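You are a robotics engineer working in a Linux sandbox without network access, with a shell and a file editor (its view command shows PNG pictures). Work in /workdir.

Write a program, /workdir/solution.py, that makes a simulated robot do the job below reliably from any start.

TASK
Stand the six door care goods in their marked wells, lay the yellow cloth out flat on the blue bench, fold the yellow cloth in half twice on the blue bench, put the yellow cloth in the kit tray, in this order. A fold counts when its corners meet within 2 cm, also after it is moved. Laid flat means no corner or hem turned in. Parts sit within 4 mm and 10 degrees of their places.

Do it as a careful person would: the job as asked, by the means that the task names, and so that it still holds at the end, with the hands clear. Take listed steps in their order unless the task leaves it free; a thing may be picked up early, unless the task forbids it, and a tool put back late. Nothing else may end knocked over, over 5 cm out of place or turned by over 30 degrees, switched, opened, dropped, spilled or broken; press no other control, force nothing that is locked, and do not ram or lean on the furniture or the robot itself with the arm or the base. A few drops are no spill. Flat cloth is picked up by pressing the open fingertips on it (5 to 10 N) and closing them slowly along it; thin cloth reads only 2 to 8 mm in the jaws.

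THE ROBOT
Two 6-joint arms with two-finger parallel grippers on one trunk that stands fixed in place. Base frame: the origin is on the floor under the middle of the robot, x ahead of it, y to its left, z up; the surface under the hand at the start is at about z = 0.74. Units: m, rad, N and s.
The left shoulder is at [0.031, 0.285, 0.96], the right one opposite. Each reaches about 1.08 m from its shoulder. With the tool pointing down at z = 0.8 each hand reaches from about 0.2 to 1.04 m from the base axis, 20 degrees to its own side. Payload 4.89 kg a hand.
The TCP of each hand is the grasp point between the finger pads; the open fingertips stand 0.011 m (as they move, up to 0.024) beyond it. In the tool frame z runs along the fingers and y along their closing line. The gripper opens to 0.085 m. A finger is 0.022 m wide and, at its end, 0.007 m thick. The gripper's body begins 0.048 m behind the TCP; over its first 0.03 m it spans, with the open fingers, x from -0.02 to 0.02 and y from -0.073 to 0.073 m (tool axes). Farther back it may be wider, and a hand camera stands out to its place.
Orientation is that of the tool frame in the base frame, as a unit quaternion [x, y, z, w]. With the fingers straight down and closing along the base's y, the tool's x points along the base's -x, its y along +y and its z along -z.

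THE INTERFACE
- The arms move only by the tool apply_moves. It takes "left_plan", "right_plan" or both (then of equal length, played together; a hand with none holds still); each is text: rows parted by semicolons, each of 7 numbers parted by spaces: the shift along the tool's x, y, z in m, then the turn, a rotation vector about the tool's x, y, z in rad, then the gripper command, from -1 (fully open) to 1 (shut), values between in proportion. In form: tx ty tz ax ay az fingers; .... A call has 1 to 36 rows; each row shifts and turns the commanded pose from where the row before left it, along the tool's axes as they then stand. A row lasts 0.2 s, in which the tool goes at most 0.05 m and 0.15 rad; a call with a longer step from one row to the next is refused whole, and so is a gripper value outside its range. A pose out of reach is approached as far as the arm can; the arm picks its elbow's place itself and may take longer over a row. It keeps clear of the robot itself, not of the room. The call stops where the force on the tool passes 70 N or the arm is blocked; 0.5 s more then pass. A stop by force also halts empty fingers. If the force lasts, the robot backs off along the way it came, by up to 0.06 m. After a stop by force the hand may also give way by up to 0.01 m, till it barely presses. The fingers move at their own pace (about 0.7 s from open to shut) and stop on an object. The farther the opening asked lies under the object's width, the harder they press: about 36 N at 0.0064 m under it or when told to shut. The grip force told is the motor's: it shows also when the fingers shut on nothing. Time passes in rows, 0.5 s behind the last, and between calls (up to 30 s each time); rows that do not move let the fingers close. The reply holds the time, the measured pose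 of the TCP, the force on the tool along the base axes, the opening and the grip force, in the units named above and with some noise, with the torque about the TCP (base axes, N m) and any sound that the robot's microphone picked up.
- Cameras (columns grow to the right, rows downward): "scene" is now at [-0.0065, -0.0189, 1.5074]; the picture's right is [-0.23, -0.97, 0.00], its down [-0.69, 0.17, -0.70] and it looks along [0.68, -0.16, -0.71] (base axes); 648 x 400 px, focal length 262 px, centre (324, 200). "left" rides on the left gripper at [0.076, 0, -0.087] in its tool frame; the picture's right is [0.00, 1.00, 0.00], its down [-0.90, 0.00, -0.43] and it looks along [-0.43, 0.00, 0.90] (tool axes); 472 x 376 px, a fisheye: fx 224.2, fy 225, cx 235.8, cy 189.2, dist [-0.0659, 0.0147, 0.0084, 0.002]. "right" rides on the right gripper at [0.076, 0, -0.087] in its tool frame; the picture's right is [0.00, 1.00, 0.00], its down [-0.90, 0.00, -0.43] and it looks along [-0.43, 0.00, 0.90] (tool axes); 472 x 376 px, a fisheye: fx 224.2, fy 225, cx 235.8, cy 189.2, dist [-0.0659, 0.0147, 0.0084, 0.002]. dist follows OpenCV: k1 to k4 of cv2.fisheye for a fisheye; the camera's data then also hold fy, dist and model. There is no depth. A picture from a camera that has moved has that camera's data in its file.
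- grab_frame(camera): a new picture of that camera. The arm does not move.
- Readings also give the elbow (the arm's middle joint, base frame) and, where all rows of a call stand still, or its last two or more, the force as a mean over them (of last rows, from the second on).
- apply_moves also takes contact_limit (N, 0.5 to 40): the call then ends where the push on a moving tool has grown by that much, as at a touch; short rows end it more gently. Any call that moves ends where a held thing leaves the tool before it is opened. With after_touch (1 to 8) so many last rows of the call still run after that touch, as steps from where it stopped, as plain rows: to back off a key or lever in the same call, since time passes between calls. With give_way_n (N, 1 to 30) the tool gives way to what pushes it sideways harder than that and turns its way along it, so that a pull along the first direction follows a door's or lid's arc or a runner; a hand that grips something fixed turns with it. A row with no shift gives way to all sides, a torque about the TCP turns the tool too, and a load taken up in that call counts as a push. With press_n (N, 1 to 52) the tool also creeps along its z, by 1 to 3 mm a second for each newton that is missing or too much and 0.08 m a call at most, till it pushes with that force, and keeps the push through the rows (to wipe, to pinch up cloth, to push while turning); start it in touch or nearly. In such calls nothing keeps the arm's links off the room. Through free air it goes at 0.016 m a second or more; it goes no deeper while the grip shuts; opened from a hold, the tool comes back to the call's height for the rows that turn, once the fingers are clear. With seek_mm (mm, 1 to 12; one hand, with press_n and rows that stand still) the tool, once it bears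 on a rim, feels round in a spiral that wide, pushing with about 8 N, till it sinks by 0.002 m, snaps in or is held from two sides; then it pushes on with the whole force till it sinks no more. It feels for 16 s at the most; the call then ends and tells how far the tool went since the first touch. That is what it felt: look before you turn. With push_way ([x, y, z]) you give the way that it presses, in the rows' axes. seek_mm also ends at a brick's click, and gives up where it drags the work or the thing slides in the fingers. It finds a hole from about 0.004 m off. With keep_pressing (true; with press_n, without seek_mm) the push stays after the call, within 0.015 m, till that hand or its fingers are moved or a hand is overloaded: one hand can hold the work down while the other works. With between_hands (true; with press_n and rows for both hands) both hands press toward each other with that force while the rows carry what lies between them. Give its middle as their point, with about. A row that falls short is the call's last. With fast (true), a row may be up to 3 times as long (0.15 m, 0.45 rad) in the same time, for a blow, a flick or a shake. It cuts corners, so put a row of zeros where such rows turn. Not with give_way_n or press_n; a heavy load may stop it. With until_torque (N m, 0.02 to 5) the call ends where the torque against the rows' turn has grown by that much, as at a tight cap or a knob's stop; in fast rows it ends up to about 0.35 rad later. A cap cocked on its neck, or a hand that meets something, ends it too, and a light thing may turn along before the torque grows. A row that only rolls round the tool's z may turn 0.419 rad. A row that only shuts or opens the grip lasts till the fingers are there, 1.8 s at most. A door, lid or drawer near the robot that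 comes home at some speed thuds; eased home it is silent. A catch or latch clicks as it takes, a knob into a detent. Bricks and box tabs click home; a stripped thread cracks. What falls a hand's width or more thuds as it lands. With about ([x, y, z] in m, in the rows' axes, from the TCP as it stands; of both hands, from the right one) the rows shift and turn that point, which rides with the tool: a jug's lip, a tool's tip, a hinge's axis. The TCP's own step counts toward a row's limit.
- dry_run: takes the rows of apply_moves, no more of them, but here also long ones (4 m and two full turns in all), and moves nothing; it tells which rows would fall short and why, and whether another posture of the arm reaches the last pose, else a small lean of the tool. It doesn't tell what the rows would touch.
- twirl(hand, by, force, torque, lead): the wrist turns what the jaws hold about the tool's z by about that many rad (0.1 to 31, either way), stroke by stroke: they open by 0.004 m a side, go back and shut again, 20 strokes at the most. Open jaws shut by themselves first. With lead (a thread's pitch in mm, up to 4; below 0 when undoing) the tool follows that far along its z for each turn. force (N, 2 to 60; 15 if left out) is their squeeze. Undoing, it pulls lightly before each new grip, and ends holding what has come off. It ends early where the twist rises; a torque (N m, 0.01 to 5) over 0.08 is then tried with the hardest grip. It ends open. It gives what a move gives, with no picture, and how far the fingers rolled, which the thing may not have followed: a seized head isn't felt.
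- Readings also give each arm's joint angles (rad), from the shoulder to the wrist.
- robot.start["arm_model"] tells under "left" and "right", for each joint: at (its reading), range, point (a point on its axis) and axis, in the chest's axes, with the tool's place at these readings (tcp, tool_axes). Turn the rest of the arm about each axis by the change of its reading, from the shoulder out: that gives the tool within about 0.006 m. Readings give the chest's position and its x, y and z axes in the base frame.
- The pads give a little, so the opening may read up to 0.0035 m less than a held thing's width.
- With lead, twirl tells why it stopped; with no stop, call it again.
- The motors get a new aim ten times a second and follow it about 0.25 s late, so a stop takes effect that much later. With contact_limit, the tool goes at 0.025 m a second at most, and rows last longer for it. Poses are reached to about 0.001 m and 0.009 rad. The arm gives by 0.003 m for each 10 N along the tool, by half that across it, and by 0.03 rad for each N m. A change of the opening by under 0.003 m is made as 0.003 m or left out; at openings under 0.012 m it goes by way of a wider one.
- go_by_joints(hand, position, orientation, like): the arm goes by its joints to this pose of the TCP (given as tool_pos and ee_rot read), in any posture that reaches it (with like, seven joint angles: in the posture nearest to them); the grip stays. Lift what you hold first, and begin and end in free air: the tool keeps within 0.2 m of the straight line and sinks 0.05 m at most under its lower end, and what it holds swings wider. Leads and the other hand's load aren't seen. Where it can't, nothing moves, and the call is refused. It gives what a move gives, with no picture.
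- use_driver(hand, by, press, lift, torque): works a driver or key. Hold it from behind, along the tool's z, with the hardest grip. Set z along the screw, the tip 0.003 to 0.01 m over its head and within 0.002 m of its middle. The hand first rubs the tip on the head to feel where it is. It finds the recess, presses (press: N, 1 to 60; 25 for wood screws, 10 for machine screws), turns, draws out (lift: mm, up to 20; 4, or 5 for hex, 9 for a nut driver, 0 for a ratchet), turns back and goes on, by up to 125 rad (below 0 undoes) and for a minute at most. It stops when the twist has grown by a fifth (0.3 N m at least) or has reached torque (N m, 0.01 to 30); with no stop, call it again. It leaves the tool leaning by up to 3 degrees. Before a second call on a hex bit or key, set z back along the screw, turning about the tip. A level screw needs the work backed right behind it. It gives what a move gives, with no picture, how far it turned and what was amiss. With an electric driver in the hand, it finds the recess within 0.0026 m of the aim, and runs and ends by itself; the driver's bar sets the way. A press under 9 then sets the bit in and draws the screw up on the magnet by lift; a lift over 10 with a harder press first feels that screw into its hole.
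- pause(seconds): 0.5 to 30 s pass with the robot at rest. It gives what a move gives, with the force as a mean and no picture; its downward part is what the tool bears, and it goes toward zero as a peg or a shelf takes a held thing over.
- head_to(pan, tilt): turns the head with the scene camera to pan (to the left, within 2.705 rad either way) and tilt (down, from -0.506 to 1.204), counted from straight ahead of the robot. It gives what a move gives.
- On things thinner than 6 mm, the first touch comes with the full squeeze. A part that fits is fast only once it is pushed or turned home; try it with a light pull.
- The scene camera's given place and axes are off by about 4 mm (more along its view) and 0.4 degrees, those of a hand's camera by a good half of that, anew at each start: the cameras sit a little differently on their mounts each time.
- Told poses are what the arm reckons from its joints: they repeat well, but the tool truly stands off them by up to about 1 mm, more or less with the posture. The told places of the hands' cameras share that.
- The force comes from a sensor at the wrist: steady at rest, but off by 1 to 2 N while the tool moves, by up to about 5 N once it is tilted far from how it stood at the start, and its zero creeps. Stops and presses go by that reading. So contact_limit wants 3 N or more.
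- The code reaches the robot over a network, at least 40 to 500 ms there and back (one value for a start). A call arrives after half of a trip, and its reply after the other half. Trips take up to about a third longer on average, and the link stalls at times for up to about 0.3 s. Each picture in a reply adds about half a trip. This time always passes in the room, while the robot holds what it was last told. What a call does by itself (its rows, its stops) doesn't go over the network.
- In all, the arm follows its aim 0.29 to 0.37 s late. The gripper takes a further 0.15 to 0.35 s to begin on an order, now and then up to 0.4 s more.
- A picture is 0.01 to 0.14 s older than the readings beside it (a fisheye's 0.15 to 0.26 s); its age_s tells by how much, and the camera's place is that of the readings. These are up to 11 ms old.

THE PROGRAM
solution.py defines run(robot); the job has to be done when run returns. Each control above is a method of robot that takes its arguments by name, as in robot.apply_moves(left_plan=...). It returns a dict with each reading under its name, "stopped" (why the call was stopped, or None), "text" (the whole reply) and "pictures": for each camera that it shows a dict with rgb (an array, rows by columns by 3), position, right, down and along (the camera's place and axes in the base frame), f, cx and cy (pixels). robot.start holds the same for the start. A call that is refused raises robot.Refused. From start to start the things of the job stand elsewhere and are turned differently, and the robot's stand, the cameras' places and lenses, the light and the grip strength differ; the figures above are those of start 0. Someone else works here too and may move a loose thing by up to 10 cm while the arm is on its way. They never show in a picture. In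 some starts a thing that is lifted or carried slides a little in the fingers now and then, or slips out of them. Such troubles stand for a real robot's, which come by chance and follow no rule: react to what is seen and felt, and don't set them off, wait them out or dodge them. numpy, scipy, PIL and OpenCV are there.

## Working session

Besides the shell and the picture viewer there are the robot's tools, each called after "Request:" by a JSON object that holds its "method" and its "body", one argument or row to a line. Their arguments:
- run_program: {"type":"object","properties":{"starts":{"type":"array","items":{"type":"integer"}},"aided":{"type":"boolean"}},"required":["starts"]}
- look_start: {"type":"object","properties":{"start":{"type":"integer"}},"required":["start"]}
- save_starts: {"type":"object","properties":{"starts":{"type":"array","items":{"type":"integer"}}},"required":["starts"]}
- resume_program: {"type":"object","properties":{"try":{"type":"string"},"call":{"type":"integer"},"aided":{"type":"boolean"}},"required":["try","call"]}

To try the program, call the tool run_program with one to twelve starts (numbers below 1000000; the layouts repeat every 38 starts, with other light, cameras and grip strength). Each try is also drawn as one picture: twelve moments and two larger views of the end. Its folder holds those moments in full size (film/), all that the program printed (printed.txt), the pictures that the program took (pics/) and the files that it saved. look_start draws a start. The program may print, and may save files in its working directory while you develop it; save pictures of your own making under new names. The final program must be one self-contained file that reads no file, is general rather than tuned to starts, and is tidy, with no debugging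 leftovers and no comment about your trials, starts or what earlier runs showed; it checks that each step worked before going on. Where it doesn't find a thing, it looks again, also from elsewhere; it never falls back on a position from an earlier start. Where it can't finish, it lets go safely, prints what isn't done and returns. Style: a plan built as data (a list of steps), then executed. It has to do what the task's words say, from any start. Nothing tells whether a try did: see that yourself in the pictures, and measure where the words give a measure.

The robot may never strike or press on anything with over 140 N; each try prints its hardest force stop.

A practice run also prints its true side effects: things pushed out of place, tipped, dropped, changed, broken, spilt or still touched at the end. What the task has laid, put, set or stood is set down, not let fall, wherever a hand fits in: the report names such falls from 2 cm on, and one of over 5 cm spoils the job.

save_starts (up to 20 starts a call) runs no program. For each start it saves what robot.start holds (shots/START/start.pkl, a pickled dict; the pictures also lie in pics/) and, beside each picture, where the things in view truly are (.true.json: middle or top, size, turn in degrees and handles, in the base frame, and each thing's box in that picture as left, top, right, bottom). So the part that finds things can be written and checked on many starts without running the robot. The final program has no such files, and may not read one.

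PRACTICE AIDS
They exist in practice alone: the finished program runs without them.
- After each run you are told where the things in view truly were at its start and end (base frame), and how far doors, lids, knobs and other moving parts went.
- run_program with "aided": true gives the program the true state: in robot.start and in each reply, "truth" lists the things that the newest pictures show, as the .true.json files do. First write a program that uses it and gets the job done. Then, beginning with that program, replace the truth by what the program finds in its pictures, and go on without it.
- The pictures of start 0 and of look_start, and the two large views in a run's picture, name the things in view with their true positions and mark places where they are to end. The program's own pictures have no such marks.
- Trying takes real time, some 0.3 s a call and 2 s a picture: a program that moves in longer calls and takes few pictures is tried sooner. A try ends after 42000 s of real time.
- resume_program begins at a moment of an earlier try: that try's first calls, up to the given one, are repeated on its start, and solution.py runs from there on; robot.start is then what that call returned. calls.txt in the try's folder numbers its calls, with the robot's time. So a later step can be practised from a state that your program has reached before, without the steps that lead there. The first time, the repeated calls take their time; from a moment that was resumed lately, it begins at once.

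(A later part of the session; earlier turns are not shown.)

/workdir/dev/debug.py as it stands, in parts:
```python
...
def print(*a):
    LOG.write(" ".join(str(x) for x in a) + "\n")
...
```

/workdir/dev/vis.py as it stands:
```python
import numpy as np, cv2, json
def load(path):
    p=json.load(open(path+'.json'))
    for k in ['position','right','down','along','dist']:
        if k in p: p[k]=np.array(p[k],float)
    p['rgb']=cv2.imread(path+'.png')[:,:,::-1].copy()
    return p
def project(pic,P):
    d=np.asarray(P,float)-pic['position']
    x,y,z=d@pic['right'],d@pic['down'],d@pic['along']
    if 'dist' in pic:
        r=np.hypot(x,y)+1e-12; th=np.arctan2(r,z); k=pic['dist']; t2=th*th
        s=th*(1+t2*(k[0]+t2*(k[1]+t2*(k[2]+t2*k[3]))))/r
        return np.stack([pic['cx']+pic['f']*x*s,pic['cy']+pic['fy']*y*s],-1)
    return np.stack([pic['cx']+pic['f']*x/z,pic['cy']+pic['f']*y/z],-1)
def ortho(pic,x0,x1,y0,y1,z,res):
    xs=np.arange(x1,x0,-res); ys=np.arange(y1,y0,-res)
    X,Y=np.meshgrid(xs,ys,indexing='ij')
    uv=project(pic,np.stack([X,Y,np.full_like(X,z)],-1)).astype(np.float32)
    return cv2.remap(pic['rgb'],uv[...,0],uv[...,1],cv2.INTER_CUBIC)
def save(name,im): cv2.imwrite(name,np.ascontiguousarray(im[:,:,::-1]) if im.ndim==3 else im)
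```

```bash
cd /workdir; cat src/d_cloth.py; cat dev/debug.py dev/exp11.py dev/fake.py
```

```text
CLOTH_SIDE = 0.292
LANE = -0.09
FRONT = 0.60


class Outline:
    """The cloth's silhouette on a level plane."""
    STEP = 0.001

    def __init__(self, view, z):
        points = grid(0.50, 1.09, -0.66, 0.40, z, self.STEP)
        r, g, b = np.moveaxis(cv2.GaussianBlur(view.sample(points), (0, 0), 1.0), -1, 0)
        yellow = (np.minimum(r, g) - b) / (np.maximum(r, g) + 12)
        core = ndimage.binary_opening((yellow > 0.29) & (g > 0.66 * r), iterations=2)
        labels, count = ndimage.label(ndimage.binary_closing(core, iterations=4))
        if not count:
            raise Trouble("the cloth is not in view")
        core = labels == 1 + np.argmax(np.bincount(labels.ravel())[1:])
        mask = ndimage.binary_fill_holes(ndimage.binary_dilation(core, iterations=8, mask=yellow > 0.10))
        self.inside = points[mask][:, :2]
        self.area = len(self.inside) * self.STEP ** 2
        self.middle = self.inside.mean(0)
        rim = max(cv2.findContours(mask.astype(np.uint8), cv2.RETR_EXTERNAL, cv2.CHAIN_APPROX_NONE)[0], key=len)[:, 0]
        self.rim = points[rim[:, 1], rim[:, 0], :2]
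        self.fit_sides()

    def fit_sides(self):
        """Corners run near left, far left, far right, near right; side k goes from corner k to the next."""
        box = cv2.boxPoints(cv2.minAreaRect(np.float32(self.rim)))
        ahead = max((unit(box[k] - box[k - 1]) for k in range(4)), key=lambda v: v[0])
        ways = [sx * ahead + sy * across(ahead) for sx, sy in ((-1, 1), (1, 1), (1, -1), (-1, -1))]
        self.tips = np.array([self.rim[np.argmax(self.rim @ way)] for way in ways])
        lines, self.waves = [], []
        for k in range(4):
            a, b = self.tips[k], self.tips[(k + 1) % 4]
            along = (self.rim - a) @ (b - a) / max((b - a) @ (b - a), 1e-9)
            out = across(unit(b - a + 1e-9))
            edge = self.rim[(abs(along - 0.5) < 0.42) & ((self.rim - self.middle) @ out > 0)]
            edge = edge if len(edge) > 5 else np.array([a, b])
            line = cv2.fitLine(np.float32(edge * 1000), cv2.DIST_HUBER, 2, 0.01, 0.01).ravel().astype(float)
            normal = across(line[:2])
            lines.append((normal, normal @ line[2:] / 1000))
            self.waves.append(np.abs(edge @ normal - lines[-1][1]).max())
        self.corners = np.array([np.linalg.lstsq([lines[k - 1][0], lines[k][0]], [lines[k - 1][1], lines[k][1]], rcond=None)[0]
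                                 for k in range(4)])
        self.lengths = np.linalg.norm(np.roll(self.corners, -1, 0) - self.corners, axis=1)
        self.blunt = np.array([np.linalg.norm(self.inside - c, axis=1).min() for c in self.corners])

    def near_lobes(self):
        """The two tips of a heap's end that faces the robot, the left one first."""
        end = self.inside[self.inside[:, 0] < self.inside[:, 0].min() + 0.06].mean(0)
        way = unit(end - self.middle - 0.01 * X[:2])
        rim = self.rim[self.rim @ way > (self.rim @ way).max() - 0.05]
        return [rim[np.argmax(rim @ (way - s * across(way)))] for s in (1, -1)], way


def finger_pose(hand, xy, height, bearing=np.pi / 2, lean=0.0, splay=0.0, gap=0.0):
    """The station that puts the fingertips at xy, `height` over the bench, closing across the bearing.

    lean points the fingers ahead (to the right of the bearing); splay leans the wrist out along it.
    """
    line = at(heading(bearing))
    out = SIDE[hand] * line
    tilt = Rot.from_rotvec(-lean * line) * Rot.from_rotvec(np.cross(Z, out) * splay)
    R = tilt.as_matrix() @ np.column_stack([out, np.cross(out, Z), -Z])
    return at(xy, BENCH + height) - R[:, 2] * tip_reach(gap), R, gap


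def pinch(rig, hands):
    """Presses the open fingertips on the cloth and closes them slowly."""
    rig.hold_still(hands, 4, press_n=7)
    rig.hold_still(hands, 4, gap=0.0, press_n=7)
    weak = [h for h in hands if rig.now[h + "_grasp_force"] < 12 or rig.width(h) > 0.006]
    if weak:
        rig.move({h: [(None, None, rig.width(h) + 0.004), (None, None, 0.0), ()] for h in weak})
    check_grip(rig, hands)


def check_grip(rig, hands=HANDS):
    if min(rig.width(h) for h in hands) < 0.0006:
        raise Trouble("a hand has no cloth")


def withdraw(rig, gap, distance=0.05):
    rig.set_gap(HANDS, gap)
    rig.move({h: [(rig.aim[h][0] - distance * rig.aim[h][1][:, 2],)] for h in HANDS}, speed=0.12)


class Pair:
    """Both hands side by side; `span` runs from the middle to the left hand's fingertips."""

    def __init__(self, rig, left, right, **state):
        self.rig = rig
        span = (np.asarray(left) - right) / 2
        self.state = dict(xy=left - span, span=span, height=0.13, lean=0.0, splay=(0.0, 0.0), gap=0.0) | state

    def pose(self, hand, xy, span, splay, **rest):
        bearing = np.clip(np.arctan2(span[1], span[0]), 1.15, np.pi - 1.15)
        return finger_pose(hand, xy + SIDE[hand] * span, bearing=bearing, splay=splay[hand == "right"], **rest)

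    def go(self, *stations, **options):
        ways = {h: [] for h in HANDS}
        for station in stations:
            self.state.update(station)
            for h in HANDS:
                ways[h].append(self.pose(h, **self.state))
        return self.rig.move(ways, **options)

    def squared(self, slack=0.001):
        """The span that the hands have now, turned along y."""
        left, right = (p + R[:, 2] * tip_reach(0) for p, R in (self.rig.pose(h) for h in HANDS))
        return Y[:2] * (np.linalg.norm((left - right)[:2]) / 2 - slack)

    def pinch(self, gap):
        self.go(dict(gap=gap), dict(height=0.05), dict(height=0.006 + 0.011 * max(self.state["splay"])))
        pinch(self.rig, HANDS)
        self.state["gap"] = 0.0

    def drag(self, left, right):
        """Presses the shut fingertips on the cloth and slides them to these places."""
        self.go(dict(gap=0.0), dict(height=0.03), dict(height=0.006 + 0.011 * max(self.state["splay"])))
        self.rig.hold_still(HANDS, 3, press_n=4)
        self.rig.move({h: [(self.rig.aim[h][0] + at(goal - self.state["xy"] - SIDE[h] * self.state["span"]),)]
                       for h, goal in zip(HANDS, (left, right))}, speed=0.06, press_n=4)
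        self.go(dict(xy=(left + right) / 2, span=(left - right) / 2, height=0.05))

    def take_overhang(self):
        """Slides the open jaws round the hem that stands out over the bench's front edge, and shuts them."""
        y = self.state["xy"][1]
        self.go(dict(xy=(FRONT - 0.05, y), height=0.11, lean=0.5, gap=0.05), dict(xy=(FRONT - 0.06, y), height=0.02, lean=1.2))
        self.go(dict(xy=(FRONT - 0.002, y), height=0.006), speed=0.1)
        self.rig.hold_still(HANDS, 2, gap=0.0)
        self.state["gap"] = 0.0
        check_grip(self.rig)

    def let_go(self, gap=0.016):
        check_grip(self.rig)
        withdraw(self.rig, gap)
        back = np.array(self.state["xy"]) - 0.05 * np.sin(self.state["lean"]) * X[:2]
        self.go(dict(xy=back, height=0.10, gap=gap), dict(height=0.16, span=0.14 * Y[:2], lean=0.0, splay=(0, 0)))


def survey(rig, z=BENCH + 0.001, xy=(0.76, LANE), height=0.27):
    rig.move({"left": [(np.array([0.60, 0.18, 0.96]), upright(-np.pi / 2), 0.05)],
              "right": [(at(np.array(xy) + [0, 0.02], BENCH + height), upright(np.pi / 2), OPEN)]})
    return Outline(rig.look("right"), z)


def in_lane(*stations):
    """Stations given as (x, height, lean)."""
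    return [dict(xy=(x, LANE), height=height, lean=lean) for x, height, lean in stations]


def hang_and_draw_out(pair):
    """Lifts the cloth, pulls the held edge taut and draws it over the bench's front edge."""
    span = pair.squared()
    pair.go(dict(height=0.08), dict(xy=(0.72, LANE), height=0.33, span=span))
    pair.go(dict(span=(CLOTH_SIDE / 2 + 0.04) * Y[:2]), contact_limit=3)
    check_grip(pair.rig)
    span = pair.squared(0.003)
    pair.go(dict(xy=(0.57, LANE), span=span, splay=(0, 0) if span[1] > 0.1 else (0.25, 0.25)),
            *in_lane((0.57, 0.20, 0), (0.70, 0.08, 0), (0.89, 0.045, 0.25), (0.87, 0.02, 0.15)), speed=0.2)
    pair.let_go(0.03)


def open_heap(rig, cloth, inset=0.02):
    tips, way = cloth.near_lobes()
    spots = [tip - inset * unit(way - 0.5 * s * across(way)) for tip, s in zip(tips, (1, -1))]
    pair = Pair(rig, *spots, splay=(0.35, 0.35))
    span = pair.state["span"]
    pair.go(dict(span=span + 0.07 * Y[:2], gap=0.045), dict(span=span))
    pair.pinch(0.045)
    hang_and_draw_out(pair)


def turn_edge(rig, cloth):
    left, right = cloth.corners[1:3]
    line = unit(left - right)
    pair = Pair(rig, left + 0.05 * across(line) - 0.025 * line, right + 0.05 * across(line) + 0.025 * line)
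    pair.pinch(0.045)
    hang_and_draw_out(pair)


def pull_to_front(rig, left, right, inset, splay=(0, 0), overhang=0.02):
    """Drags the edge between these corners until it stands out over the bench's front edge."""
    line = unit(left - right)
    inward = -across(line) * (overhang + 0.014)
    pair = Pair(rig, left + inward - inset * line, right + inward + inset * line, splay=splay)
    middle = np.array([FRONT + 0.014, np.clip(pair.state["xy"][1], LANE - 0.015, LANE + 0.015) if splay == (0, 0) else pair.state["xy"][1]])
    span = np.linalg.norm(pair.state["span"]) * Y[:2]
    pair.drag(middle + span, middle - span)
    return pair


def lay_flat(rig, cloth):
    pair = pull_to_front(rig, cloth.corners[0], cloth.corners[3], 0.018)
    pair.take_overhang()
    pair.go(*in_lane((0.61, 0.08, 0.9), (0.74, 0.32, 0.5)))
    pair.go(dict(span=pair.state["span"] + 0.02 * Y[:2]), contact_limit=3)
    check_grip(rig)
    pair.state["span"] = pair.squared(0.002)
    pair.go(*in_lane((0.96, 0.30, 0.7), (0.92, 0.255, 0.6), (0.83, 0.15, 0.5), (0.73, 0.05, 0.7), (0.65, 0.018, 0.9), (0.63, 0.013, 0.9)), speed=0.2)
    pair.let_go()


def first_fold(rig, cloth, gap=0.05):
    left, right = cloth.corners[:2].mean(0), cloth.corners[2:].mean(0)
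    line = unit(left - right)
    pair = Pair(rig, left - 0.02 * line, right + 0.02 * line)
    pair.pinch(gap)
    pair.go(dict(height=0.06), dict(height=0.155, span=pair.squared()), speed=0.15)
    end = FRONT - 0.018 + CLOTH_SIDE / 2 - gap / 2 - 0.006
    pair.go(*in_lane((0.57, 0.15, 0), (0.57, 0.085, 0), (0.63, 0.045, -0.4), (end - 0.02, 0.018, -0.75), (end, 0.012, -0.75)), speed=0.13)
    pair.let_go()


def second_fold(rig, cloth, gap=0.045):
    near, far = cloth.corners[[0, 3]].mean(0), cloth.corners[1:3].mean(0)
    near, far = np.array([FRONT - 0.002, near[1] + 0.015]), far - 0.014 * X[:2]

    def front(xy, height, gap=0.0, lean=1.2):
        return finger_pose("left", xy, height, lean=lean, gap=gap)

    def back(xy, height, gap=0.0, lean=0.0, bearing=np.pi):
        return finger_pose("right", xy, height, bearing, lean, gap=gap)

    rig.move({"left": [front(near - [0.06, -0.08], 0.15, 0.05, 0.5), front(near - [0.07, 0], 0.03, 0.05), front(near - [0.06, 0], 0.02, 0.05)],
              "right": [back(far + [0.04, 0], 0.2, gap, bearing=0.75 * np.pi), back(far, 0.08, gap), back(far, 0.009, gap)]})
    pinch(rig, ["right"])
    rig.move({"left": [front(near, 0.008, 0.05)]}, speed=0.1)
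    rig.hold_still(["left"], 2, gap=0.0)
    check_grip(rig)
    if DEV: DEV("pinch2")
    way = [(0.0, 0.06, 0.0), (0.07, 0.15, 0.0), (0.12, 0.14, 0.1), (0.06, 0.10, 0.4), (-0.015, 0.045, 0.6), (-0.05, 0.02, 0.7), (-0.065, 0.012, 0.7)]
    inward = 0.028
    ways = {"left": [front((near[0] + inward, LANE + y - 0.009 * lean), height + 0.012 - 0.008 * lean, lean=1.2 - 0.35 * lean) for y, height, lean in way],
            "right": [back((far[0] + inward - 0.002, LANE + y), height, lean=lean) for y, height, lean in way]}
    rig.move({h: w[:3] for h, w in ways.items()}, speed=0.13)
    if DEV: DEV("hang2")
    rig.move({h: w[3:] for h, w in ways.items()}, speed=0.13)
    if DEV: DEV("land2")
    check_grip(rig)
    withdraw(rig, 0.014, 0.06)
    rig.move({"left": [front(near - [0.06, -0.05], 0.15, 0.05, 0.5)], "right": [back(far + [0.04, -0.05], 0.2, gap, bearing=0.75 * np.pi)]})


def stow(rig, cloth, bay):
    pair = pull_to_front(rig, cloth.corners[0], cloth.corners[3], 0.02, (0.2, 0.2), 0.018)
    if DEV: DEV("pulled")
    pair.take_overhang()
    y = pair.state["xy"][1]
    pair.go(dict(xy=(0.61, y), height=0.07, lean=0.9), dict(xy=(0.68, y), height=0.2, lean=0.6, splay=(0.38, 0.02)), speed=0.15)
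    x, y = bay
    pair.go(dict(xy=(x + 0.02, y)), dict(xy=(x + 0.08, y), height=0.18), speed=0.15)
    pair.go(dict(xy=(x + 0.08, y), height=0.15), dict(xy=(x + 0.04, y), height=0.11), dict(xy=(x - 0.025, y), height=0.048),
            dict(xy=(x - 0.055, y), height=0.022), speed=0.13)
    check_grip(rig)
    withdraw(rig, 0.02, 0.07)
    pair.go(dict(xy=(0.66, -0.2), height=0.18, span=0.12 * Y[:2], lean=0.3, splay=(0.1, 0), gap=0.02))


# ---- debugging layer ----
import pickle, time, traceback
LOG = open("log.txt", "w", buffering=1)
def print(*a):
    LOG.write(" ".join(str(x) for x in a) + "\n")
np.set_printoptions(precision=4, suppress=True, linewidth=200)
TAG = ["look"]; COUNT = [0]; TRUTH = [None]
_play = Rig.play
def play(self, tracks, options):
    t = time.time()
    try:
        return _play(self, tracks, options)
    finally:
        extra = {k: v for k, v in self.now.items() if ("reach" in k or k == "stopped" or "sound" in k or "heard" in k) and v}
        print(f"  t={self.now['t']:.1f}", *[f"{h[0]} {self.pose(h)[0]} e{np.linalg.norm(self.pose(h)[0] - tracks[h][-1][0]) * 1000:.1f} w={self.width(h):.4f} g={self.now[h + '_grasp_force']} F={self.now[h + '_force']}" for h in tracks], options or "", str(extra)[:260] if extra else "", f"({time.time() - t:.0f}s)")
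Rig.play = play
_look = Rig.look
class Tap:
    def __init__(self, robot): self.robot = robot
    def __getattr__(self, k): return getattr(self.robot, k)
    def grab_frame(self, camera):
        r = self.robot.grab_frame(camera=camera)
        TRUTH[0] = r.get("truth"); COUNT[0] += 1
        pickle.dump(dict(r["pictures"][camera], truth=TRUTH[0], now={k: v for k, v in RIG[0].now.items() if k not in ("pictures", "arm_model")}), open(f"d{COUNT[0]:03d}_{TAG[0]}_{camera}.pkl", "wb"))
        for c in TRUTH[0] or []:
            if c["name"] == "yellow cloth" and not TAG[0].startswith("g"):
                print("CLOTH", TAG[0], c["own_corners"], c["top_z"], c["lies_open"])
        return r
RIG = [None]
_init = Rig.__init__
def init(self, robot):
    RIG[0] = self
    _init(self, Tap(robot))
    for h in HANDS:
        w = self.now[h + "_grip_width"]
        self.gap[h] = OPEN if w > 0.08 else 0.0 if w < 0.01 else w
Rig.__init__ = init
def tag(t):
    TAG[0] = t
    print("==", t)
def slide(rig, y0, y1):
    R = upright(np.pi / 2)
    rig.move({"right": [(np.array([0.6635, y0, 0.87]), R, 0.03), (np.array([0.6635, y0, 0.777]),)]})
    rig.set_gap(["right"], 0.0)
    rig.move({"right": [(np.array([0.6635, y1, 0.777]),)]}, speed=0.06)
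    rig.set_gap(["right"], 0.03)
    rig.move({"right": [(np.array([0.6635, y1, 0.87]),)]})
def DEV(t):
    old = TAG[0]; TAG[0] = t
    for cam in DEVCAMS: RIG[0].look(cam)
    TAG[0] = old
DEVCAMS = ["right"]
def show(c):
    print("OUTLINE area", round(c.area / CLOTH_SIDE ** 2, 3), "len", c.lengths, "blunt", c.blunt, "waves", np.array(c.waves), "corners", np.round(c.corners, 3).tolist())
    return c
DEVCAMS = ["left", "right"]
def run(robot):
    rig = Rig(robot)
    try:
        tag("one"); lay_flat(rig, show(survey(rig)))
        tag("flat"); first_fold(rig, show(survey(rig)))
        tag("fold1"); second_fold(rig, show(survey(rig, 0.744, (0.68, LANE))))
        tag("fold2"); c = show(survey(rig, 0.748, (0.68, LANE), 0.2))
        slide(rig, -0.427, -0.327)
        rig.move({"right": [(np.array([0.66, -0.25, 0.9]),)]})
        stow(rig, c, (0.762, -0.33))
        tag("end"); show(survey(rig, 0.756, (0.76, -0.33), 0.2))
    except Trouble as e:
        print("FAILED", e); rig.look("scene")
    except Exception:
        print(traceback.format_exc())
"""Kinematic stand-in: checks rows, reach and code paths."""
import sys,pickle,numpy as np,glob,os
from scipy.spatial.transform import Rotation as Rot
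os.makedirs('/tmp/fk',exist_ok=True); os.chdir('/tmp/fk')
ns={}; exec(open('/workdir/solution.py').read(),ns)
class Robot:
    class Refused(Exception): pass
    def __init__(s,pics):
        s.start=pickle.load(open('/workdir/shots/5/start.pkl','rb')); s.now={k:v for k,v in s.start.items() if k!='pictures'}; s.pics=pics
    def head_to(s,**k): return s.now
    def grab_frame(s,camera):
        p=pickle.load(open(s.pics.get(ns['TAG'][0],s.pics['flat']),'rb')); return dict(pictures={camera:p},truth=p['truth'])
    def apply_moves(s,**k):
        s.now=dict(s.now,stopped=None)
        for h in ('left','right'):
            if h+'_plan' not in k: continue
            p=np.array(s.now[h+'_tool_pos']); R=Rot.from_quat(s.now[h+'_ee_rot']); rows=k[h+'_plan'].split(';'); worst=1
            assert len(rows)<=36
            for i,r in enumerate(rows):
                r=np.array(r.split(),float); assert np.linalg.norm(r[:3])<=0.05 and np.linalg.norm(r[3:6])<=0.15
                if 'contact_limit' in k and abs(p[1]+0.09)>0.125: s.now['stopped']='touch'; break
                p=p+R.apply(r[:3]); R=R*Rot.from_rotvec(r[3:6]); m=ns['spare_reach'](h,p,R.as_matrix())
                if m<0.01: print('REACH',ns['TAG'][0],h,p.round(3),round(m,3))
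            s.now[h+'_tool_pos']=p; s.now[h+'_ee_rot']=R.as_quat(); s.now[h+'_grip_width']=max(0.002,(1-r[6])/2*0.085); s.now[h+'_grasp_force']=20
        s.now['t']+=0.2*len(rows)+0.7
        return s.now
g=lambda p:glob.glob('/workdir/runs/'+p)[0]
ns['run'](Robot(dict(heap=g('013_start21/d001*'),one=g('013_start4/d*two*'),flat=g('013_start4/d*two*'),fold1=g('007_start5/d*folded*'),fold2=g('013_start10/d*fold2*'),end=g('013_start10/d*fold2*'))))
```

```bash
cd /workdir; python - <<'E'
import re
s=open('src/d_cloth.py').read()
s=s.replace("(0.63, 0.045, -0.4), (end - 0.02, 0.018, -0.75), (end, 0.012, -0.75)), speed=0.13)","(0.63, 0.045, -0.3), (end - 0.02, 0.02, -0.5), (end, 0.013, -0.5)), speed=0.13)")
open('src/d_cloth.py','w').write(s)
E
cat src/a_view.py src/b_rig.py src/d_cloth.py dev/debug.py dev/exp11.py > solution.py; python dev/fake.py; tail -30 /tmp/fk/log.txt | cut -c1-200; cat runs/013_start4/calls.txt | sed -n 25,36p | cut -c1-200; ls runs/013_start4; cat dev/strip.py dev/crop.py
```

```text
  t=65.8 l [ 0.5284 -0.0245  0.9075] e0.0 w=0.0500 g=20 F=[0.0, 0.0, 0.0] r [ 0.781  -0.1392  0.9608] e0.0 w=0.0450 g=20 F=[0.0, 0.0, 0.0]   (0s)
== fold2
  t=67.7 l [0.6  0.18 0.96] e0.0 w=0.0500 g=20 F=[0.0, 0.0, 0.0] r [ 0.68 -0.07  0.94] e0.0 w=0.0850 g=20 F=[0.0, 0.0, 0.0]   (0s)
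CLOTH fold2 [[0.734, -0.148, 0.743], [0.735, -0.143, 0.741], [0.719, -0.166, 0.745], [0.729, -0.152, 0.745]] 0.768 0.26
OUTLINE area 0.274 len [0.1511 0.1604 0.1566 0.1479] blunt [0.0158 0.0051 0.0157 0.0022] waves [0.0069 0.013  0.0012 0.0023] corners [[0.581, -0.013], [0.732, -0.005], [0.74, -0.165], [0.583, -0.161]]
  t=70.8 r [ 0.6635 -0.427   0.777 ] e0.0 w=0.0300 g=20 F=[0.0, 0.0, 0.0]   (0s)
  t=71.9 r [ 0.6635 -0.427   0.777 ] e0.0 w=0.0020 g=20 F=[0.0, 0.0, 0.0]   (0s)
  t=74.4 r [ 0.6635 -0.327   0.777 ] e0.0 w=0.0020 g=20 F=[0.0, 0.0, 0.0]   (0s)
  t=75.5 r [ 0.6635 -0.327   0.777 ] e0.0 w=0.0300 g=20 F=[0.0, 0.0, 0.0]   (0s)
  t=76.8 r [ 0.6635 -0.327   0.87  ] e0.0 w=0.0300 g=20 F=[0.0, 0.0, 0.0]   (0s)
  t=77.9 r [ 0.66 -0.25  0.9 ] e0.0 w=0.0300 g=20 F=[0.0, 0.0, 0.0]   (0s)
  t=80.4 l [ 0.6136 -0.028   0.7717] e0.0 w=0.0020 g=20 F=[0.0, 0.0, 0.0] r [ 0.6149 -0.1454  0.7717] e0.0 w=0.0020 g=20 F=[0.0, 0.0, 0.0]   (0s)
  t=81.7 l [ 0.6136 -0.028   0.7717] e0.0 w=0.0020 g=20 F=[0.0, 0.0, 0.0] r [ 0.6149 -0.1454  0.7717] e0.0 w=0.0020 g=20 F=[0.0, 0.0, 0.0] {'press_n': 4}  (0s)
  t=82.6 l [ 0.614  -0.028   0.7717] e0.0 w=0.0020 g=20 F=[0.0, 0.0, 0.0] r [ 0.6141 -0.1454  0.7717] e0.0 w=0.0020 g=20 F=[0.0, 0.0, 0.0] {'press_n': 4}  (0s)
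  t=83.5 l [ 0.614  -0.028   0.8135] e0.0 w=0.0020 g=20 F=[0.0, 0.0, 0.0] r [ 0.614  -0.1454  0.8135] e0.0 w=0.0020 g=20 F=[0.0, 0.0, 0.0]   (0s)
CLOTH pulled [[0.6, 0.058, 0.741], [0.604, -0.228, 0.758], [0.892, -0.23, 0.742], [0.892, 0.058, 0.741]] 0.758 0.97
CLOTH pulled [[0.6, 0.058, 0.741], [0.604, -0.228, 0.758], [0.892, -0.23, 0.742], [0.892, 0.058, 0.741]] 0.758 0.97
  t=86.0 l [ 0.5218 -0.0288  0.7671] e0.0 w=0.0500 g=20 F=[0.0, 0.0, 0.0] r [ 0.5218 -0.1446  0.7671] e0.0 w=0.0500 g=20 F=[0.0, 0.0, 0.0]   (0s)
  t=87.3 l [ 0.5798 -0.0288  0.7531] e0.0 w=0.0500 g=20 F=[0.0, 0.0, 0.0] r [ 0.5798 -0.1446  0.7531] e0.0 w=0.0500 g=20 F=[0.0, 0.0, 0.0]   (0s)
  t=88.4 l [ 0.5798 -0.0288  0.7531] e0.0 w=0.0020 g=20 F=[0.0, 0.0, 0.0] r [ 0.5798 -0.1446  0.7531] e0.0 w=0.0020 g=20 F=[0.0, 0.0, 0.0]   (0s)
  t=90.9 l [ 0.6674 -0.0238  0.9584] e0.0 w=0.0020 g=20 F=[0.0, 0.0, 0.0] r [ 0.6665 -0.1411  0.9598] e0.0 w=0.0020 g=20 F=[0.0, 0.0, 0.0]   (0s)
  t=94.0 l [ 0.8294 -0.2671  0.9384] e0.0 w=0.0020 g=20 F=[0.0, 0.0, 0.0] r [ 0.8285 -0.3844  0.9398] e0.0 w=0.0020 g=20 F=[0.0, 0.0, 0.0]   (0s)
  t=96.9 l [ 0.6944 -0.2671  0.7804] e0.0 w=0.0020 g=20 F=[0.0, 0.0, 0.0] r [ 0.6935 -0.3844  0.7818] e0.0 w=0.0020 g=20 F=[0.0, 0.0, 0.0]   (0s)
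  t=98.0 l [ 0.6944 -0.2671  0.7804] e0.0 w=0.0200 g=20 F=[0.0, 0.0, 0.0] r [ 0.6935 -0.3844  0.7818] e0.0 w=0.0200 g=20 F=[0.0, 0.0, 0.0]   (0s)
  t=99.3 l [ 0.6577 -0.2412  0.834 ] e0.0 w=0.0200 g=20 F=[0.0, 0.0, 0.0] r [ 0.6539 -0.3858  0.8396] e0.0 w=0.0200 g=20 F=[0.0, 0.0, 0.0]   (0s)
  t=101.0 l [ 0.6531 -0.0777  0.9423] e0.0 w=0.0200 g=20 F=[0.0, 0.0, 0.0] r [ 0.6531 -0.32    0.9424] e0.0 w=0.0200 g=20 F=[0.0, 0.0, 0.0]   (0s)
== end
  t=102.9 l [0.6  0.18 0.96] e0.0 w=0.0500 g=20 F=[0.0, 0.0, 0.0] r [ 0.76 -0.31  0.94] e0.0 w=0.0850 g=20 F=[0.0, 0.0, 0.0]   (0s)
CLOTH end [[0.734, -0.148, 0.743], [0.735, -0.143, 0.741], [0.719, -0.166, 0.745], [0.729, -0.152, 0.745]] 0.768 0.26
OUTLINE area 0.258 len [0.1467 0.1561 0.152  0.1432] blunt [0.0156 0.005  0.0155 0.0015] waves [0.0082 0.0122 0.0017 0.0024] corners [[0.584, -0.017], [0.731, -0.009], [0.738, -0.165], [0.586, -0.16]]
25 76.1 s apply_moves
26 80.7 s apply_moves
27 82.4 s apply_moves
28 85.9 s apply_moves
29 87.4 s apply_moves
30 90.5 s apply_moves
31 91.1 s grab_frame
32 92.9 s apply_moves
33 93.4 s grab_frame
34 96.8 s apply_moves
35 98.7 s apply_moves
36 106.7 s apply_moves
calls.txt
d001_heap_right.pkl
d002_one_right.pkl
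d003_two_right.pkl
d004_flat_right.pkl
d005_fold1_right.pkl
d006_fold2_right.pkl
d007_end_right.pkl
film
film.png
log.txt
pics
printed.txt
solution.py
import sys,glob,pickle; sys.path.insert(0,'/workdir/dev')
from vis import *
# strip.py run starts tags scale
run=sys.argv[1]; starts=sys.argv[2].split(','); tags=sys.argv[3].split(','); res=float(sys.argv[4]); per=int(sys.argv[5]) if len(sys.argv)>5 else 1
rows=[]
for s in starts:
    row=[]
    for tag in tags:
        fs=sorted(glob.glob(f'/workdir/runs/{run}_start{s}/d*_{tag}_*.pkl'))
        n=len(np.arange(0.98,0.56,-res)); im=np.zeros((n,len(np.arange(0.13,-0.29,-res)),3),np.uint8)
        if fs:
            p=pickle.load(open(fs[-1],'rb')); im=ortho(p,0.56,0.98,-0.29,0.13,0.742,res)
            for t in p['truth'] or []:
                if t['name']=='yellow cloth':
                    for i,c in enumerate(t['own_corners']): cv2.circle(im,(int((0.13-c[1])/res),int((0.98-c[0])/res)),2,[(255,0,0),(0,160,0),(0,0,255),(0,0,0)][i],-1)
                    cv2.putText(im,f"{s} {tag} {t['lies_open']}",(2,12),0,0.45,(255,255,255),1)
        row.append(im)
    rows.append(np.hstack(row))
while len(rows)%per: rows.append(rows[0]*0)
save('/workdir/pics/m.png',np.vstack([np.hstack(rows[i:i+per]) for i in range(0,len(rows),per)]))
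import sys,glob,pickle; sys.path.insert(0,'/workdir/dev')
from vis import *
import os
cols=int(sys.argv[1]); sc=float(sys.argv[2]); x0,x1,y0,y1=map(int,sys.argv[3].split(','))
ims=[]
for pat in sys.argv[4:]:
  for f in sorted(glob.glob('/workdir/runs/'+pat)):
    p=pickle.load(open(f,'rb')); im=cv2.resize(p['rgb'][y0:y1,x0:x1],None,fx=sc,fy=sc,interpolation=cv2.INTER_CUBIC)
    im=(255*(im/255.)**0.75).astype(np.uint8)
    cv2.putText(im,f.split('/')[-2].split('start')[-1]+' '+os.path.basename(f)[1:-4],(3,14),0,0.5,(255,0,0),1); ims.append(im)
while len(ims)%cols: ims.append(ims[0]*0)
save('/workdir/pics/m.png',np.vstack([np.hstack(ims[i:i+cols]) for i in range(0,len(ims),cols)]))
```

Request:
{"method": "resume_program", "body": {
  "try": "013_start4",
  "call": 33,
  "aided": true
}}

```text
start 4: the program ran to its end; ended at 194 s after 37 calls; force stops 1, the hardest at 80 N; side effects: polishing cloth is still touched; picture: runs/014_start4/film.png
truly, at the start (base frame, m): white wax stick middle [0.82, 0.347, 0.767], turned -83.0 degrees; beige wax stick middle [0.751, 0.383, 0.767], turned -8.0 degrees; red wax stick middle [0.736, 0.305, 0.767], turned -149.0 degrees; brown wax stick middle [0.804, 0.265, 0.767], turned -114.0 degrees; door oil bottle middle [0.752, 0.456, 0.78], turned 20.0 degrees; green wax tin middle [0.677, 0.27, 0.757], turned 14.0 degrees; yellow cloth middle [0.811, -0.033, 0.755], its own corners [[0.724, 0.029, 0.741], [0.707, -0.053, 0.749], [0.887, -0.078, 0.741], [0.89, 0.059, 0.741]], 36% lying open; blue bench top [0.84, -0.08, 0.74], turned -90.0 degrees; kit tray top [0.762, -0.33, 0.746], turned -90.0 degrees; care kit leaflet middle [0.954, 0.301, 0.873], turned -91.0 degrees; kit tray middle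 [0.795, -0.33, 0.755], turned -90.0 degrees
truly, at the end (base frame, m): white wax stick middle [0.82, 0.347, 0.767], turned -83.0 degrees; beige wax stick middle [0.751, 0.383, 0.767], turned -8.0 degrees; red wax stick middle [0.736, 0.305, 0.767], turned -149.0 degrees; brown wax stick middle [0.804, 0.265, 0.767], turned -114.0 degrees; door oil bottle middle [0.752, 0.456, 0.78], turned 20.0 degrees; yellow cloth middle [0.646, -0.085, 0.744], its own corners [[0.609, 0.055, 0.742], [0.597, -0.222, 0.756], [0.564, -0.229, 0.732], [0.585, 0.062, 0.747]], 49% lying open; blue bench top [0.84, -0.08, 0.74], turned -90.0 degrees; kit tray middle [0.795, -0.426, 0.755], turned -89.0 degrees
```

```bash
cd /workdir; cut -c1-260 runs/014_start4/log.txt; ls runs/014_start4
```

```text
== one
  t=95.0 l [0.6002 0.1805 0.9593] e0.9 w=0.0500 g=0.2 F=[0.4, 0.2, -0.6] r [ 0.7602 -0.07    1.0097] e0.4 w=0.0853 g=0.0 F=[-0.1, 0.2, 0.3]   (2s)
CLOTH one [[0.6, 0.058, 0.741], [0.604, -0.228, 0.758], [0.892, -0.23, 0.742], [0.892, 0.058, 0.741]] 0.758 0.97
OUTLINE area 1.029 len [0.2962 0.2994 0.2929 0.2919] blunt [0.0063 0.0046 0.0021 0.0007] waves [0.0012 0.003  0.0015 0.0024] corners [[0.598, 0.063], [0.895, 0.065], [0.889, -0.234], [0.596, -0.228]]
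  t=99.2 l [0.6323 0.0445 0.77  ] e0.7 w=0.0000 g=30.9 F=[-0.3, 0.4, -0.4] r [ 0.6301 -0.2107  0.771 ] e1.1 w=0.0000 g=31.5 F=[-0.4, 0.0, 0.7]   (5s)
  t=100.9 l [0.6327 0.0444 0.7652] e4.9 w=0.0000 g=30.7 F=[-0.1, 0.7, 1.7] r [ 0.6301 -0.2106  0.7672] e2.8 w=0.0000 g=31.6 F=[0.2, 0.1, 0.5] {'press_n': 4}  (6s)
  t=102.4 l [0.6149 0.0444 0.7652] e0.5 w=0.0000 g=31.1 F=[1.6, 0.9, 2.5] r [ 0.6144 -0.2109  0.7652] e2.2 w=0.0000 g=31.0 F=[0.5, 0.3, 1.9] {'press_n': 4}  (7s)
  t=103.8 l [0.613  0.0459 0.8126] e1.9 w=0.0000 g=30.6 F=[0.3, 0.3, -1.4] r [ 0.6136 -0.2111  0.813 ] e1.2 w=0.0000 g=31.9 F=[-0.2, 0.0, 0.1]   (7s)
  t=107.6 l [0.521  0.0456 0.7649] e2.4 w=0.0505 g=0.1 F=[-0.9, -2.1, -0.6] r [ 0.5204 -0.2099  0.7669] e1.3 w=0.0505 g=0.0 F=[-1.8, 0.9, -2.7]   (4s)
  t=109.4 l [0.5788 0.0456 0.7506] e2.7 w=0.0505 g=0.0 F=[-1.1, -1.3, -0.8] r [ 0.5792 -0.2103  0.7521] e1.2 w=0.0505 g=0.1 F=[-2.3, 1.2, -2.7]   (2s)
  t=112.2 l [0.5691 0.0452 0.7491] e11.1 w=0.0015 g=39.8 F=[-26.5, 1.6, -1.6] r [ 0.569  -0.2104  0.7486] e11.4 w=0.0027 g=40.0 F=[-29.4, -0.7, -8.4]   (8s)
  t=115.5 l [0.7323 0.0386 1.0856] e6.0 w=0.0015 g=39.7 F=[0.2, -0.6, -1.5] r [ 0.7283 -0.2194  1.0894] e8.5 w=0.0015 g=39.8 F=[-1.2, 1.0, -1.6]   (17s)
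  t=117.2 l [0.7314 0.043  1.0831] e15.3 w=0.0015 g=39.8 F=[-0.6, -1.4, -0.6] r [ 0.7286 -0.224   1.0864] e14.9 w=0.0015 g=39.7 F=[-1.0, 1.8, -1.3] {'contact_limit': 3} {'stopped': "stopped in row 1 (left hand): the force on the tool changed by as much as was 
  t=122.4 l [0.6105 0.0423 0.7693] e1.8 w=0.0015 g=40.0 F=[-1.3, -1.6, -1.2] r [ 0.6098 -0.2232  0.7686] e2.4 w=0.0015 g=39.6 F=[-1.2, 1.8, -2.1]   (23s)
  t=124.3 l [0.6105 0.0422 0.7693] e1.8 w=0.0165 g=0.1 F=[-1.3, -0.6, -1.4] r [ 0.6102 -0.223   0.7686] e2.1 w=0.0155 g=0.1 F=[-1.2, 0.8, -2.0]   (8s)
  t=126.0 l [0.5711 0.0417 0.8001] e1.5 w=0.0165 g=0.1 F=[-1.0, -0.6, -1.2] r [ 0.571  -0.2226  0.7996] e1.7 w=0.0155 g=0.0 F=[-1.4, 1.3, -2.5]   (5s)
  t=128.9 l [0.5905 0.0495 0.9256] e2.0 w=0.0165 g=0.1 F=[0.0, 0.1, 0.0] r [ 0.5897 -0.2303  0.9251] e1.8 w=0.0155 g=0.1 F=[-0.2, -0.4, 0.1]   (3s)
== flat
  t=132.1 l [0.5985 0.18   0.9619] e2.4 w=0.0500 g=0.2 F=[0.4, 0.4, -0.7] r [ 0.7614 -0.0714  1.0104] e2.0 w=0.0848 g=0.0 F=[-0.4, 0.2, 0.5]   (3s)
CLOTH flat [[0.613, 0.051, 0.741], [0.625, -0.242, 0.753], [0.885, -0.234, 0.741], [0.874, 0.058, 0.741]] 0.753 0.93
OUTLINE area 0.982 len [0.2798 0.2977 0.2785 0.2962] blunt [0.0038 0.0014 0.0003 0.0002] waves [0.0015 0.002  0.0017 0.0012] corners [[0.614, 0.055], [0.894, 0.063], [0.902, -0.235], [0.624, -0.241]]
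  t=136.8 l [0.7542 0.0415 0.7681] e3.5 w=0.0500 g=0.2 F=[-0.4, 0.3, -0.7] r [ 0.7616 -0.222   0.767 ] e4.2 w=0.0500 g=0.0 F=[-0.3, 0.3, 0.7]   (6s)
  t=138.7 l [0.7544 0.0418 0.762 ] e5.0 w=0.0508 g=2.2 F=[-0.9, 1.9, 8.6] r [ 0.7618 -0.2218  0.7622] e4.8 w=0.0505 g=0.5 F=[-0.4, -0.7, 7.7] {'press_n': 7}  (6s)
  t=148.0 l [0.7544 0.0401 0.7696] e7.8 w=0.0020 g=39.9 F=[-0.1, -0.9, 8.7] r [ 0.7617 -0.2214  0.7654] e3.2 w=0.0020 g=39.9 F=[-1.8, 0.0, 8.2] {'press_n': 7}  (51s)
  t=151.1 l [0.7587 0.0412 0.9131] e6.0 w=0.0020 g=39.8 F=[-0.2, 0.2, 0.0] r [ 0.759  -0.2192  0.9143] e4.7 w=0.0020 g=39.2 F=[-0.3, 0.4, 0.4]   (19s)
  t=156.9 l [0.7084 0.0383 0.7748] e1.8 w=0.0020 g=39.5 F=[1.3, 0.3, -0.8] r [ 0.709  -0.2203  0.7736] e0.8 w=0.0020 g=39.4 F=[0.3, -0.4, 1.8]   (35s)
  t=158.8 l [0.7084 0.0383 0.7746] e1.7 w=0.0160 g=0.1 F=[1.3, 0.5, -0.8] r [ 0.7089 -0.2203  0.7736] e0.7 w=0.0160 g=0.0 F=[0.2, -0.7, 1.9]   (9s)
  t=160.4 l [0.7323 0.0388 0.8189] e1.5 w=0.0160 g=0.2 F=[0.9, 0.9, -1.2] r [ 0.733  -0.2203  0.8172] e1.0 w=0.0160 g=0.1 F=[0.6, -0.6, 1.8]   (6s)
  t=163.4 l [0.7214 0.0492 0.924 ] e1.0 w=0.0160 g=0.0 F=[0.0, 0.7, -0.3] r [ 0.7216 -0.2301  0.9238] e0.6 w=0.0160 g=0.1 F=[-0.1, 0.0, 0.1]   (3s)
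== fold1
  t=166.3 l [0.6001 0.1785 0.9601] e1.5 w=0.0508 g=0.0 F=[0.5, 0.7, -0.9] r [ 0.6808 -0.0711  1.0098] e1.4 w=0.0853 g=0.0 F=[-0.3, 0.4, 0.1]   (3s)
CLOTH fold1 [[0.601, 0.064, 0.742], [0.584, -0.224, 0.756], [0.564, -0.226, 0.712], [0.575, 0.066, 0.745]] 0.757 0.5
OUTLINE area 0.507 len [0.1458 0.2997 0.1409 0.2967] blunt [0.0061 0.0111 0.0017 0.0048] waves [0.0107 0.0075 0.1459 0.0021] corners [[0.569, 0.068], [0.714, 0.066], [0.715, -0.234], [0.574, -0.229]]
  t=172.1 l [ 0.5196 -0.0664  0.7676] e1.1 w=0.0508 g=0.0 F=[-2.4, -1.8, -1.3] r [ 0.7012 -0.0848  0.7702] e0.8 w=0.0455 g=0.1 F=[-0.2, -0.1, 0.6]   (9s)
  t=174.0 r [ 0.7013 -0.0845  0.7633] e6.5 w=0.0455 g=0.2 F=[-1.1, -0.6, 5.8] {'press_n': 7}  (9s)
  t=182.2 r [ 0.7019 -0.0842  0.7656] e2.4 w=0.0020 g=6.6 F=[-0.6, -0.4, 6.8] {'press_n': 7}  (53s)
  t=185.3 r [ 0.7019 -0.084   0.7659] e0.4 w=0.0015 g=39.9 F=[0.0, -0.1, 1.0]   (18s)
  t=187.2 l [ 0.5792 -0.0665  0.7557] e1.2 w=0.0505 g=0.0 F=[-1.4, -2.5, -1.3]   (10s)
  t=190.0 l [ 0.5694 -0.0666  0.75  ] e11.3 w=0.0025 g=40.2 F=[-29.1, 2.2, -15.6]   (19s)
CLOTH pinch2 [[0.611, 0.059, 0.742], [0.599, -0.221, 0.756], [0.565, -0.228, 0.738], [0.588, 0.065, 0.747]] 0.765 0.48
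CLOTH pinch2 [[0.611, 0.059, 0.742], [0.599, -0.221, 0.756], [0.565, -0.228, 0.738], [0.588, 0.065, 0.747]] 0.765 0.48
  t=193.0 l [ 0.5701 -0.0677  0.7538] e179.1 w=0.0020 g=39.6 F=[-0.7, -2.6, 2.0] r [ 0.7076 -0.0865  0.7776] e171.3 w=0.0015 g=39.4 F=[0.0, -0.3, 0.7]  {'stopped': 'stopped in row 3 (left hand): the force on the tool passed its limit at 80 N (the readings are 
FAILED stopped in row 3 (left hand): the force on the tool passed its limit at 80 N (the readings are from after the stop); the commanded pose is now the measured one
CLOTH fold1 [[0.609, 0.055, 0.742], [0.597, -0.222, 0.756], [0.564, -0.228, 0.733], [0.585, 0.062, 0.747]] 0.768 0.49
calls.txt
d001_one_right.pkl
d002_flat_right.pkl
d003_fold1_right.pkl
d004_pinch2_left.pkl
d005_pinch2_right.pkl
d006_fold1_scene.pkl
film
film.png
log.txt
pics
printed.txt
solution.py
```

```bash
cd /workdir; sed -n '/== fold2/,$p' runs/013_start10/log.txt | cut -c1-230 | head -20; python dev/crop.py 2 1.5 0,472,0,376 '014_start4/d004*' '014_start4/d005*' '014_start4/d003*' '014_start4/d002*'; python - <<'E'
import json,glob
t=json.load(open(glob.glob('/workdir/shots/4/pics/*scene*.true.json')[0]))
for x in (t if isinstance(t,list) else t.values()):
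    print(x if not isinstance(x,list) else [y for y in x if 'bench' in y['name']]) if (isinstance(x,list) or (isinstance(x,dict) and 'bench' in x.get('name',''))) else None
E
```

```text
== fold2
  t=143.8 l [0.6197 0.1602 0.9605] e0.6 w=0.0499 g=0.0 F=[-0.3, -0.2, -0.3] r [ 0.6795 -0.0706  0.9366] e3.5 w=0.0853 g=0.0 F=[0.0, -0.1, -0.8]   (3s)
CLOTH fold2 [[0.734, -0.148, 0.743], [0.735, -0.143, 0.741], [0.719, -0.166, 0.745], [0.729, -0.152, 0.745]] 0.768 0.26
OUTLINE area 0.27 len [0.1494 0.159  0.156  0.1472] blunt [0.0155 0.0049 0.016  0.0026] waves [0.009  0.0127 0.0013 0.002 ] corners [[0.583, -0.014], [0.732, -0.006], [0.739, -0.165], [0.583, -0.161]]
  t=147.3 r [ 0.6635 -0.4287  0.7744] e3.1 w=0.0304 g=0.1 F=[-0.5, -0.4, 0.8]   (7s)
  t=149.1 r [ 0.6634 -0.4286  0.7744] e3.1 w=0.0071 g=32.3 F=[-0.8, -0.4, 1.4]   (4s)
  t=151.7 r [ 0.6634 -0.3289  0.7739] e3.6 w=0.0071 g=31.8 F=[-1.2, -2.9, 0.1]   (7s)
  t=153.3 r [ 0.6633 -0.3281  0.7738] e3.4 w=0.0295 g=0.1 F=[-0.7, -0.5, 0.1]   (3s)
  t=154.7 r [ 0.6639 -0.328   0.8669] e3.3 w=0.0295 g=0.1 F=[-0.8, -0.7, 0.3]   (3s)
  t=158.2 l [ 0.5298 -0.0337  0.7843] e0.3 w=0.0450 g=0.0 F=[-0.5, 3.6, 1.2] r [ 0.529  -0.1474  0.7824] e3.0 w=0.0450 g=0.0 F=[0.0, -0.4, 1.0]   (7s)
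  t=160.7 l [ 0.5796 -0.0338  0.7582] e1.1 w=0.0450 g=0.0 F=[-0.9, 3.4, 1.1] r [ 0.5791 -0.1467  0.7546] e3.1 w=0.0450 g=0.0 F=[-1.3, 0.1, 1.0]   (7s)
  t=162.8 l [ 0.5693 -0.0334  0.7517] e12.0 w=0.0031 g=31.4 F=[-26.7, 6.9, -12.0] r [ 0.57   -0.1467  0.7511] e11.7 w=0.0065 g=32.0 F=[-27.1, -1.2, -3.8]   (24s)
  t=165.6 l [ 0.6912 -0.0289  0.9582] e10.5 w=0.0019 g=31.9 F=[-1.1, 1.6, 0.4] r [ 0.6889 -0.1419  0.9573] e7.9 w=0.0028 g=31.5 F=[-0.5, 0.6, -0.5]   (33s)
  t=168.8 l [ 0.8294 -0.27    0.9294] e1.1 w=0.0019 g=32.1 F=[-1.2, 2.0, 0.0] r [ 0.8292 -0.3814  0.9292] e1.1 w=0.0028 g=31.9 F=[-1.3, -1.3, 0.2]   (30s)
  t=171.9 l [ 0.6994 -0.2698  0.7802] e1.8 w=0.0019 g=31.6 F=[0.1, 2.0, 3.4] r [ 0.6991 -0.3815  0.7798] e0.8 w=0.0028 g=31.6 F=[-0.5, -0.1, 1.9]   (39s)
  t=173.5 l [ 0.6993 -0.27    0.7794] e1.1 w=0.0201 g=0.2 F=[-0.8, 2.5, 0.9] r [ 0.6991 -0.3815  0.7798] e0.8 w=0.0201 g=0.1 F=[-0.6, 0.0, 1.0]   (19s)
  t=174.9 l [ 0.6627 -0.244   0.8319] e0.4 w=0.0201 g=0.1 F=[-1.0, 2.2, 0.8] r [ 0.6598 -0.3825  0.8369] e1.4 w=0.0201 g=0.0 F=[-0.2, 0.0, -0.1]   (12s)
  t=176.8 l [ 0.6531 -0.0772  0.942 ] e0.5 w=0.0201 g=0.1 F=[-0.4, 0.8, -0.4] r [ 0.6541 -0.3195  0.9425] e1.2 w=0.0201 g=0.0 F=[-0.8, -0.8, 0.6]   (5s)
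== end
  t=178.8 l [0.6198 0.1605 0.9593] e0.9 w=0.0505 g=0.1 F=[-0.2, -0.1, 0.1] r [ 0.7608 -0.3087  0.9397] e1.6 w=0.0853 g=0.1 F=[-1.3, 0.3, 0.9]   (3s)
[{'name': 'blue bench', 'top': [0.84, -0.08, 0.74], 'size': [1.18, 0.48], 'yaw': -90.0}]
```

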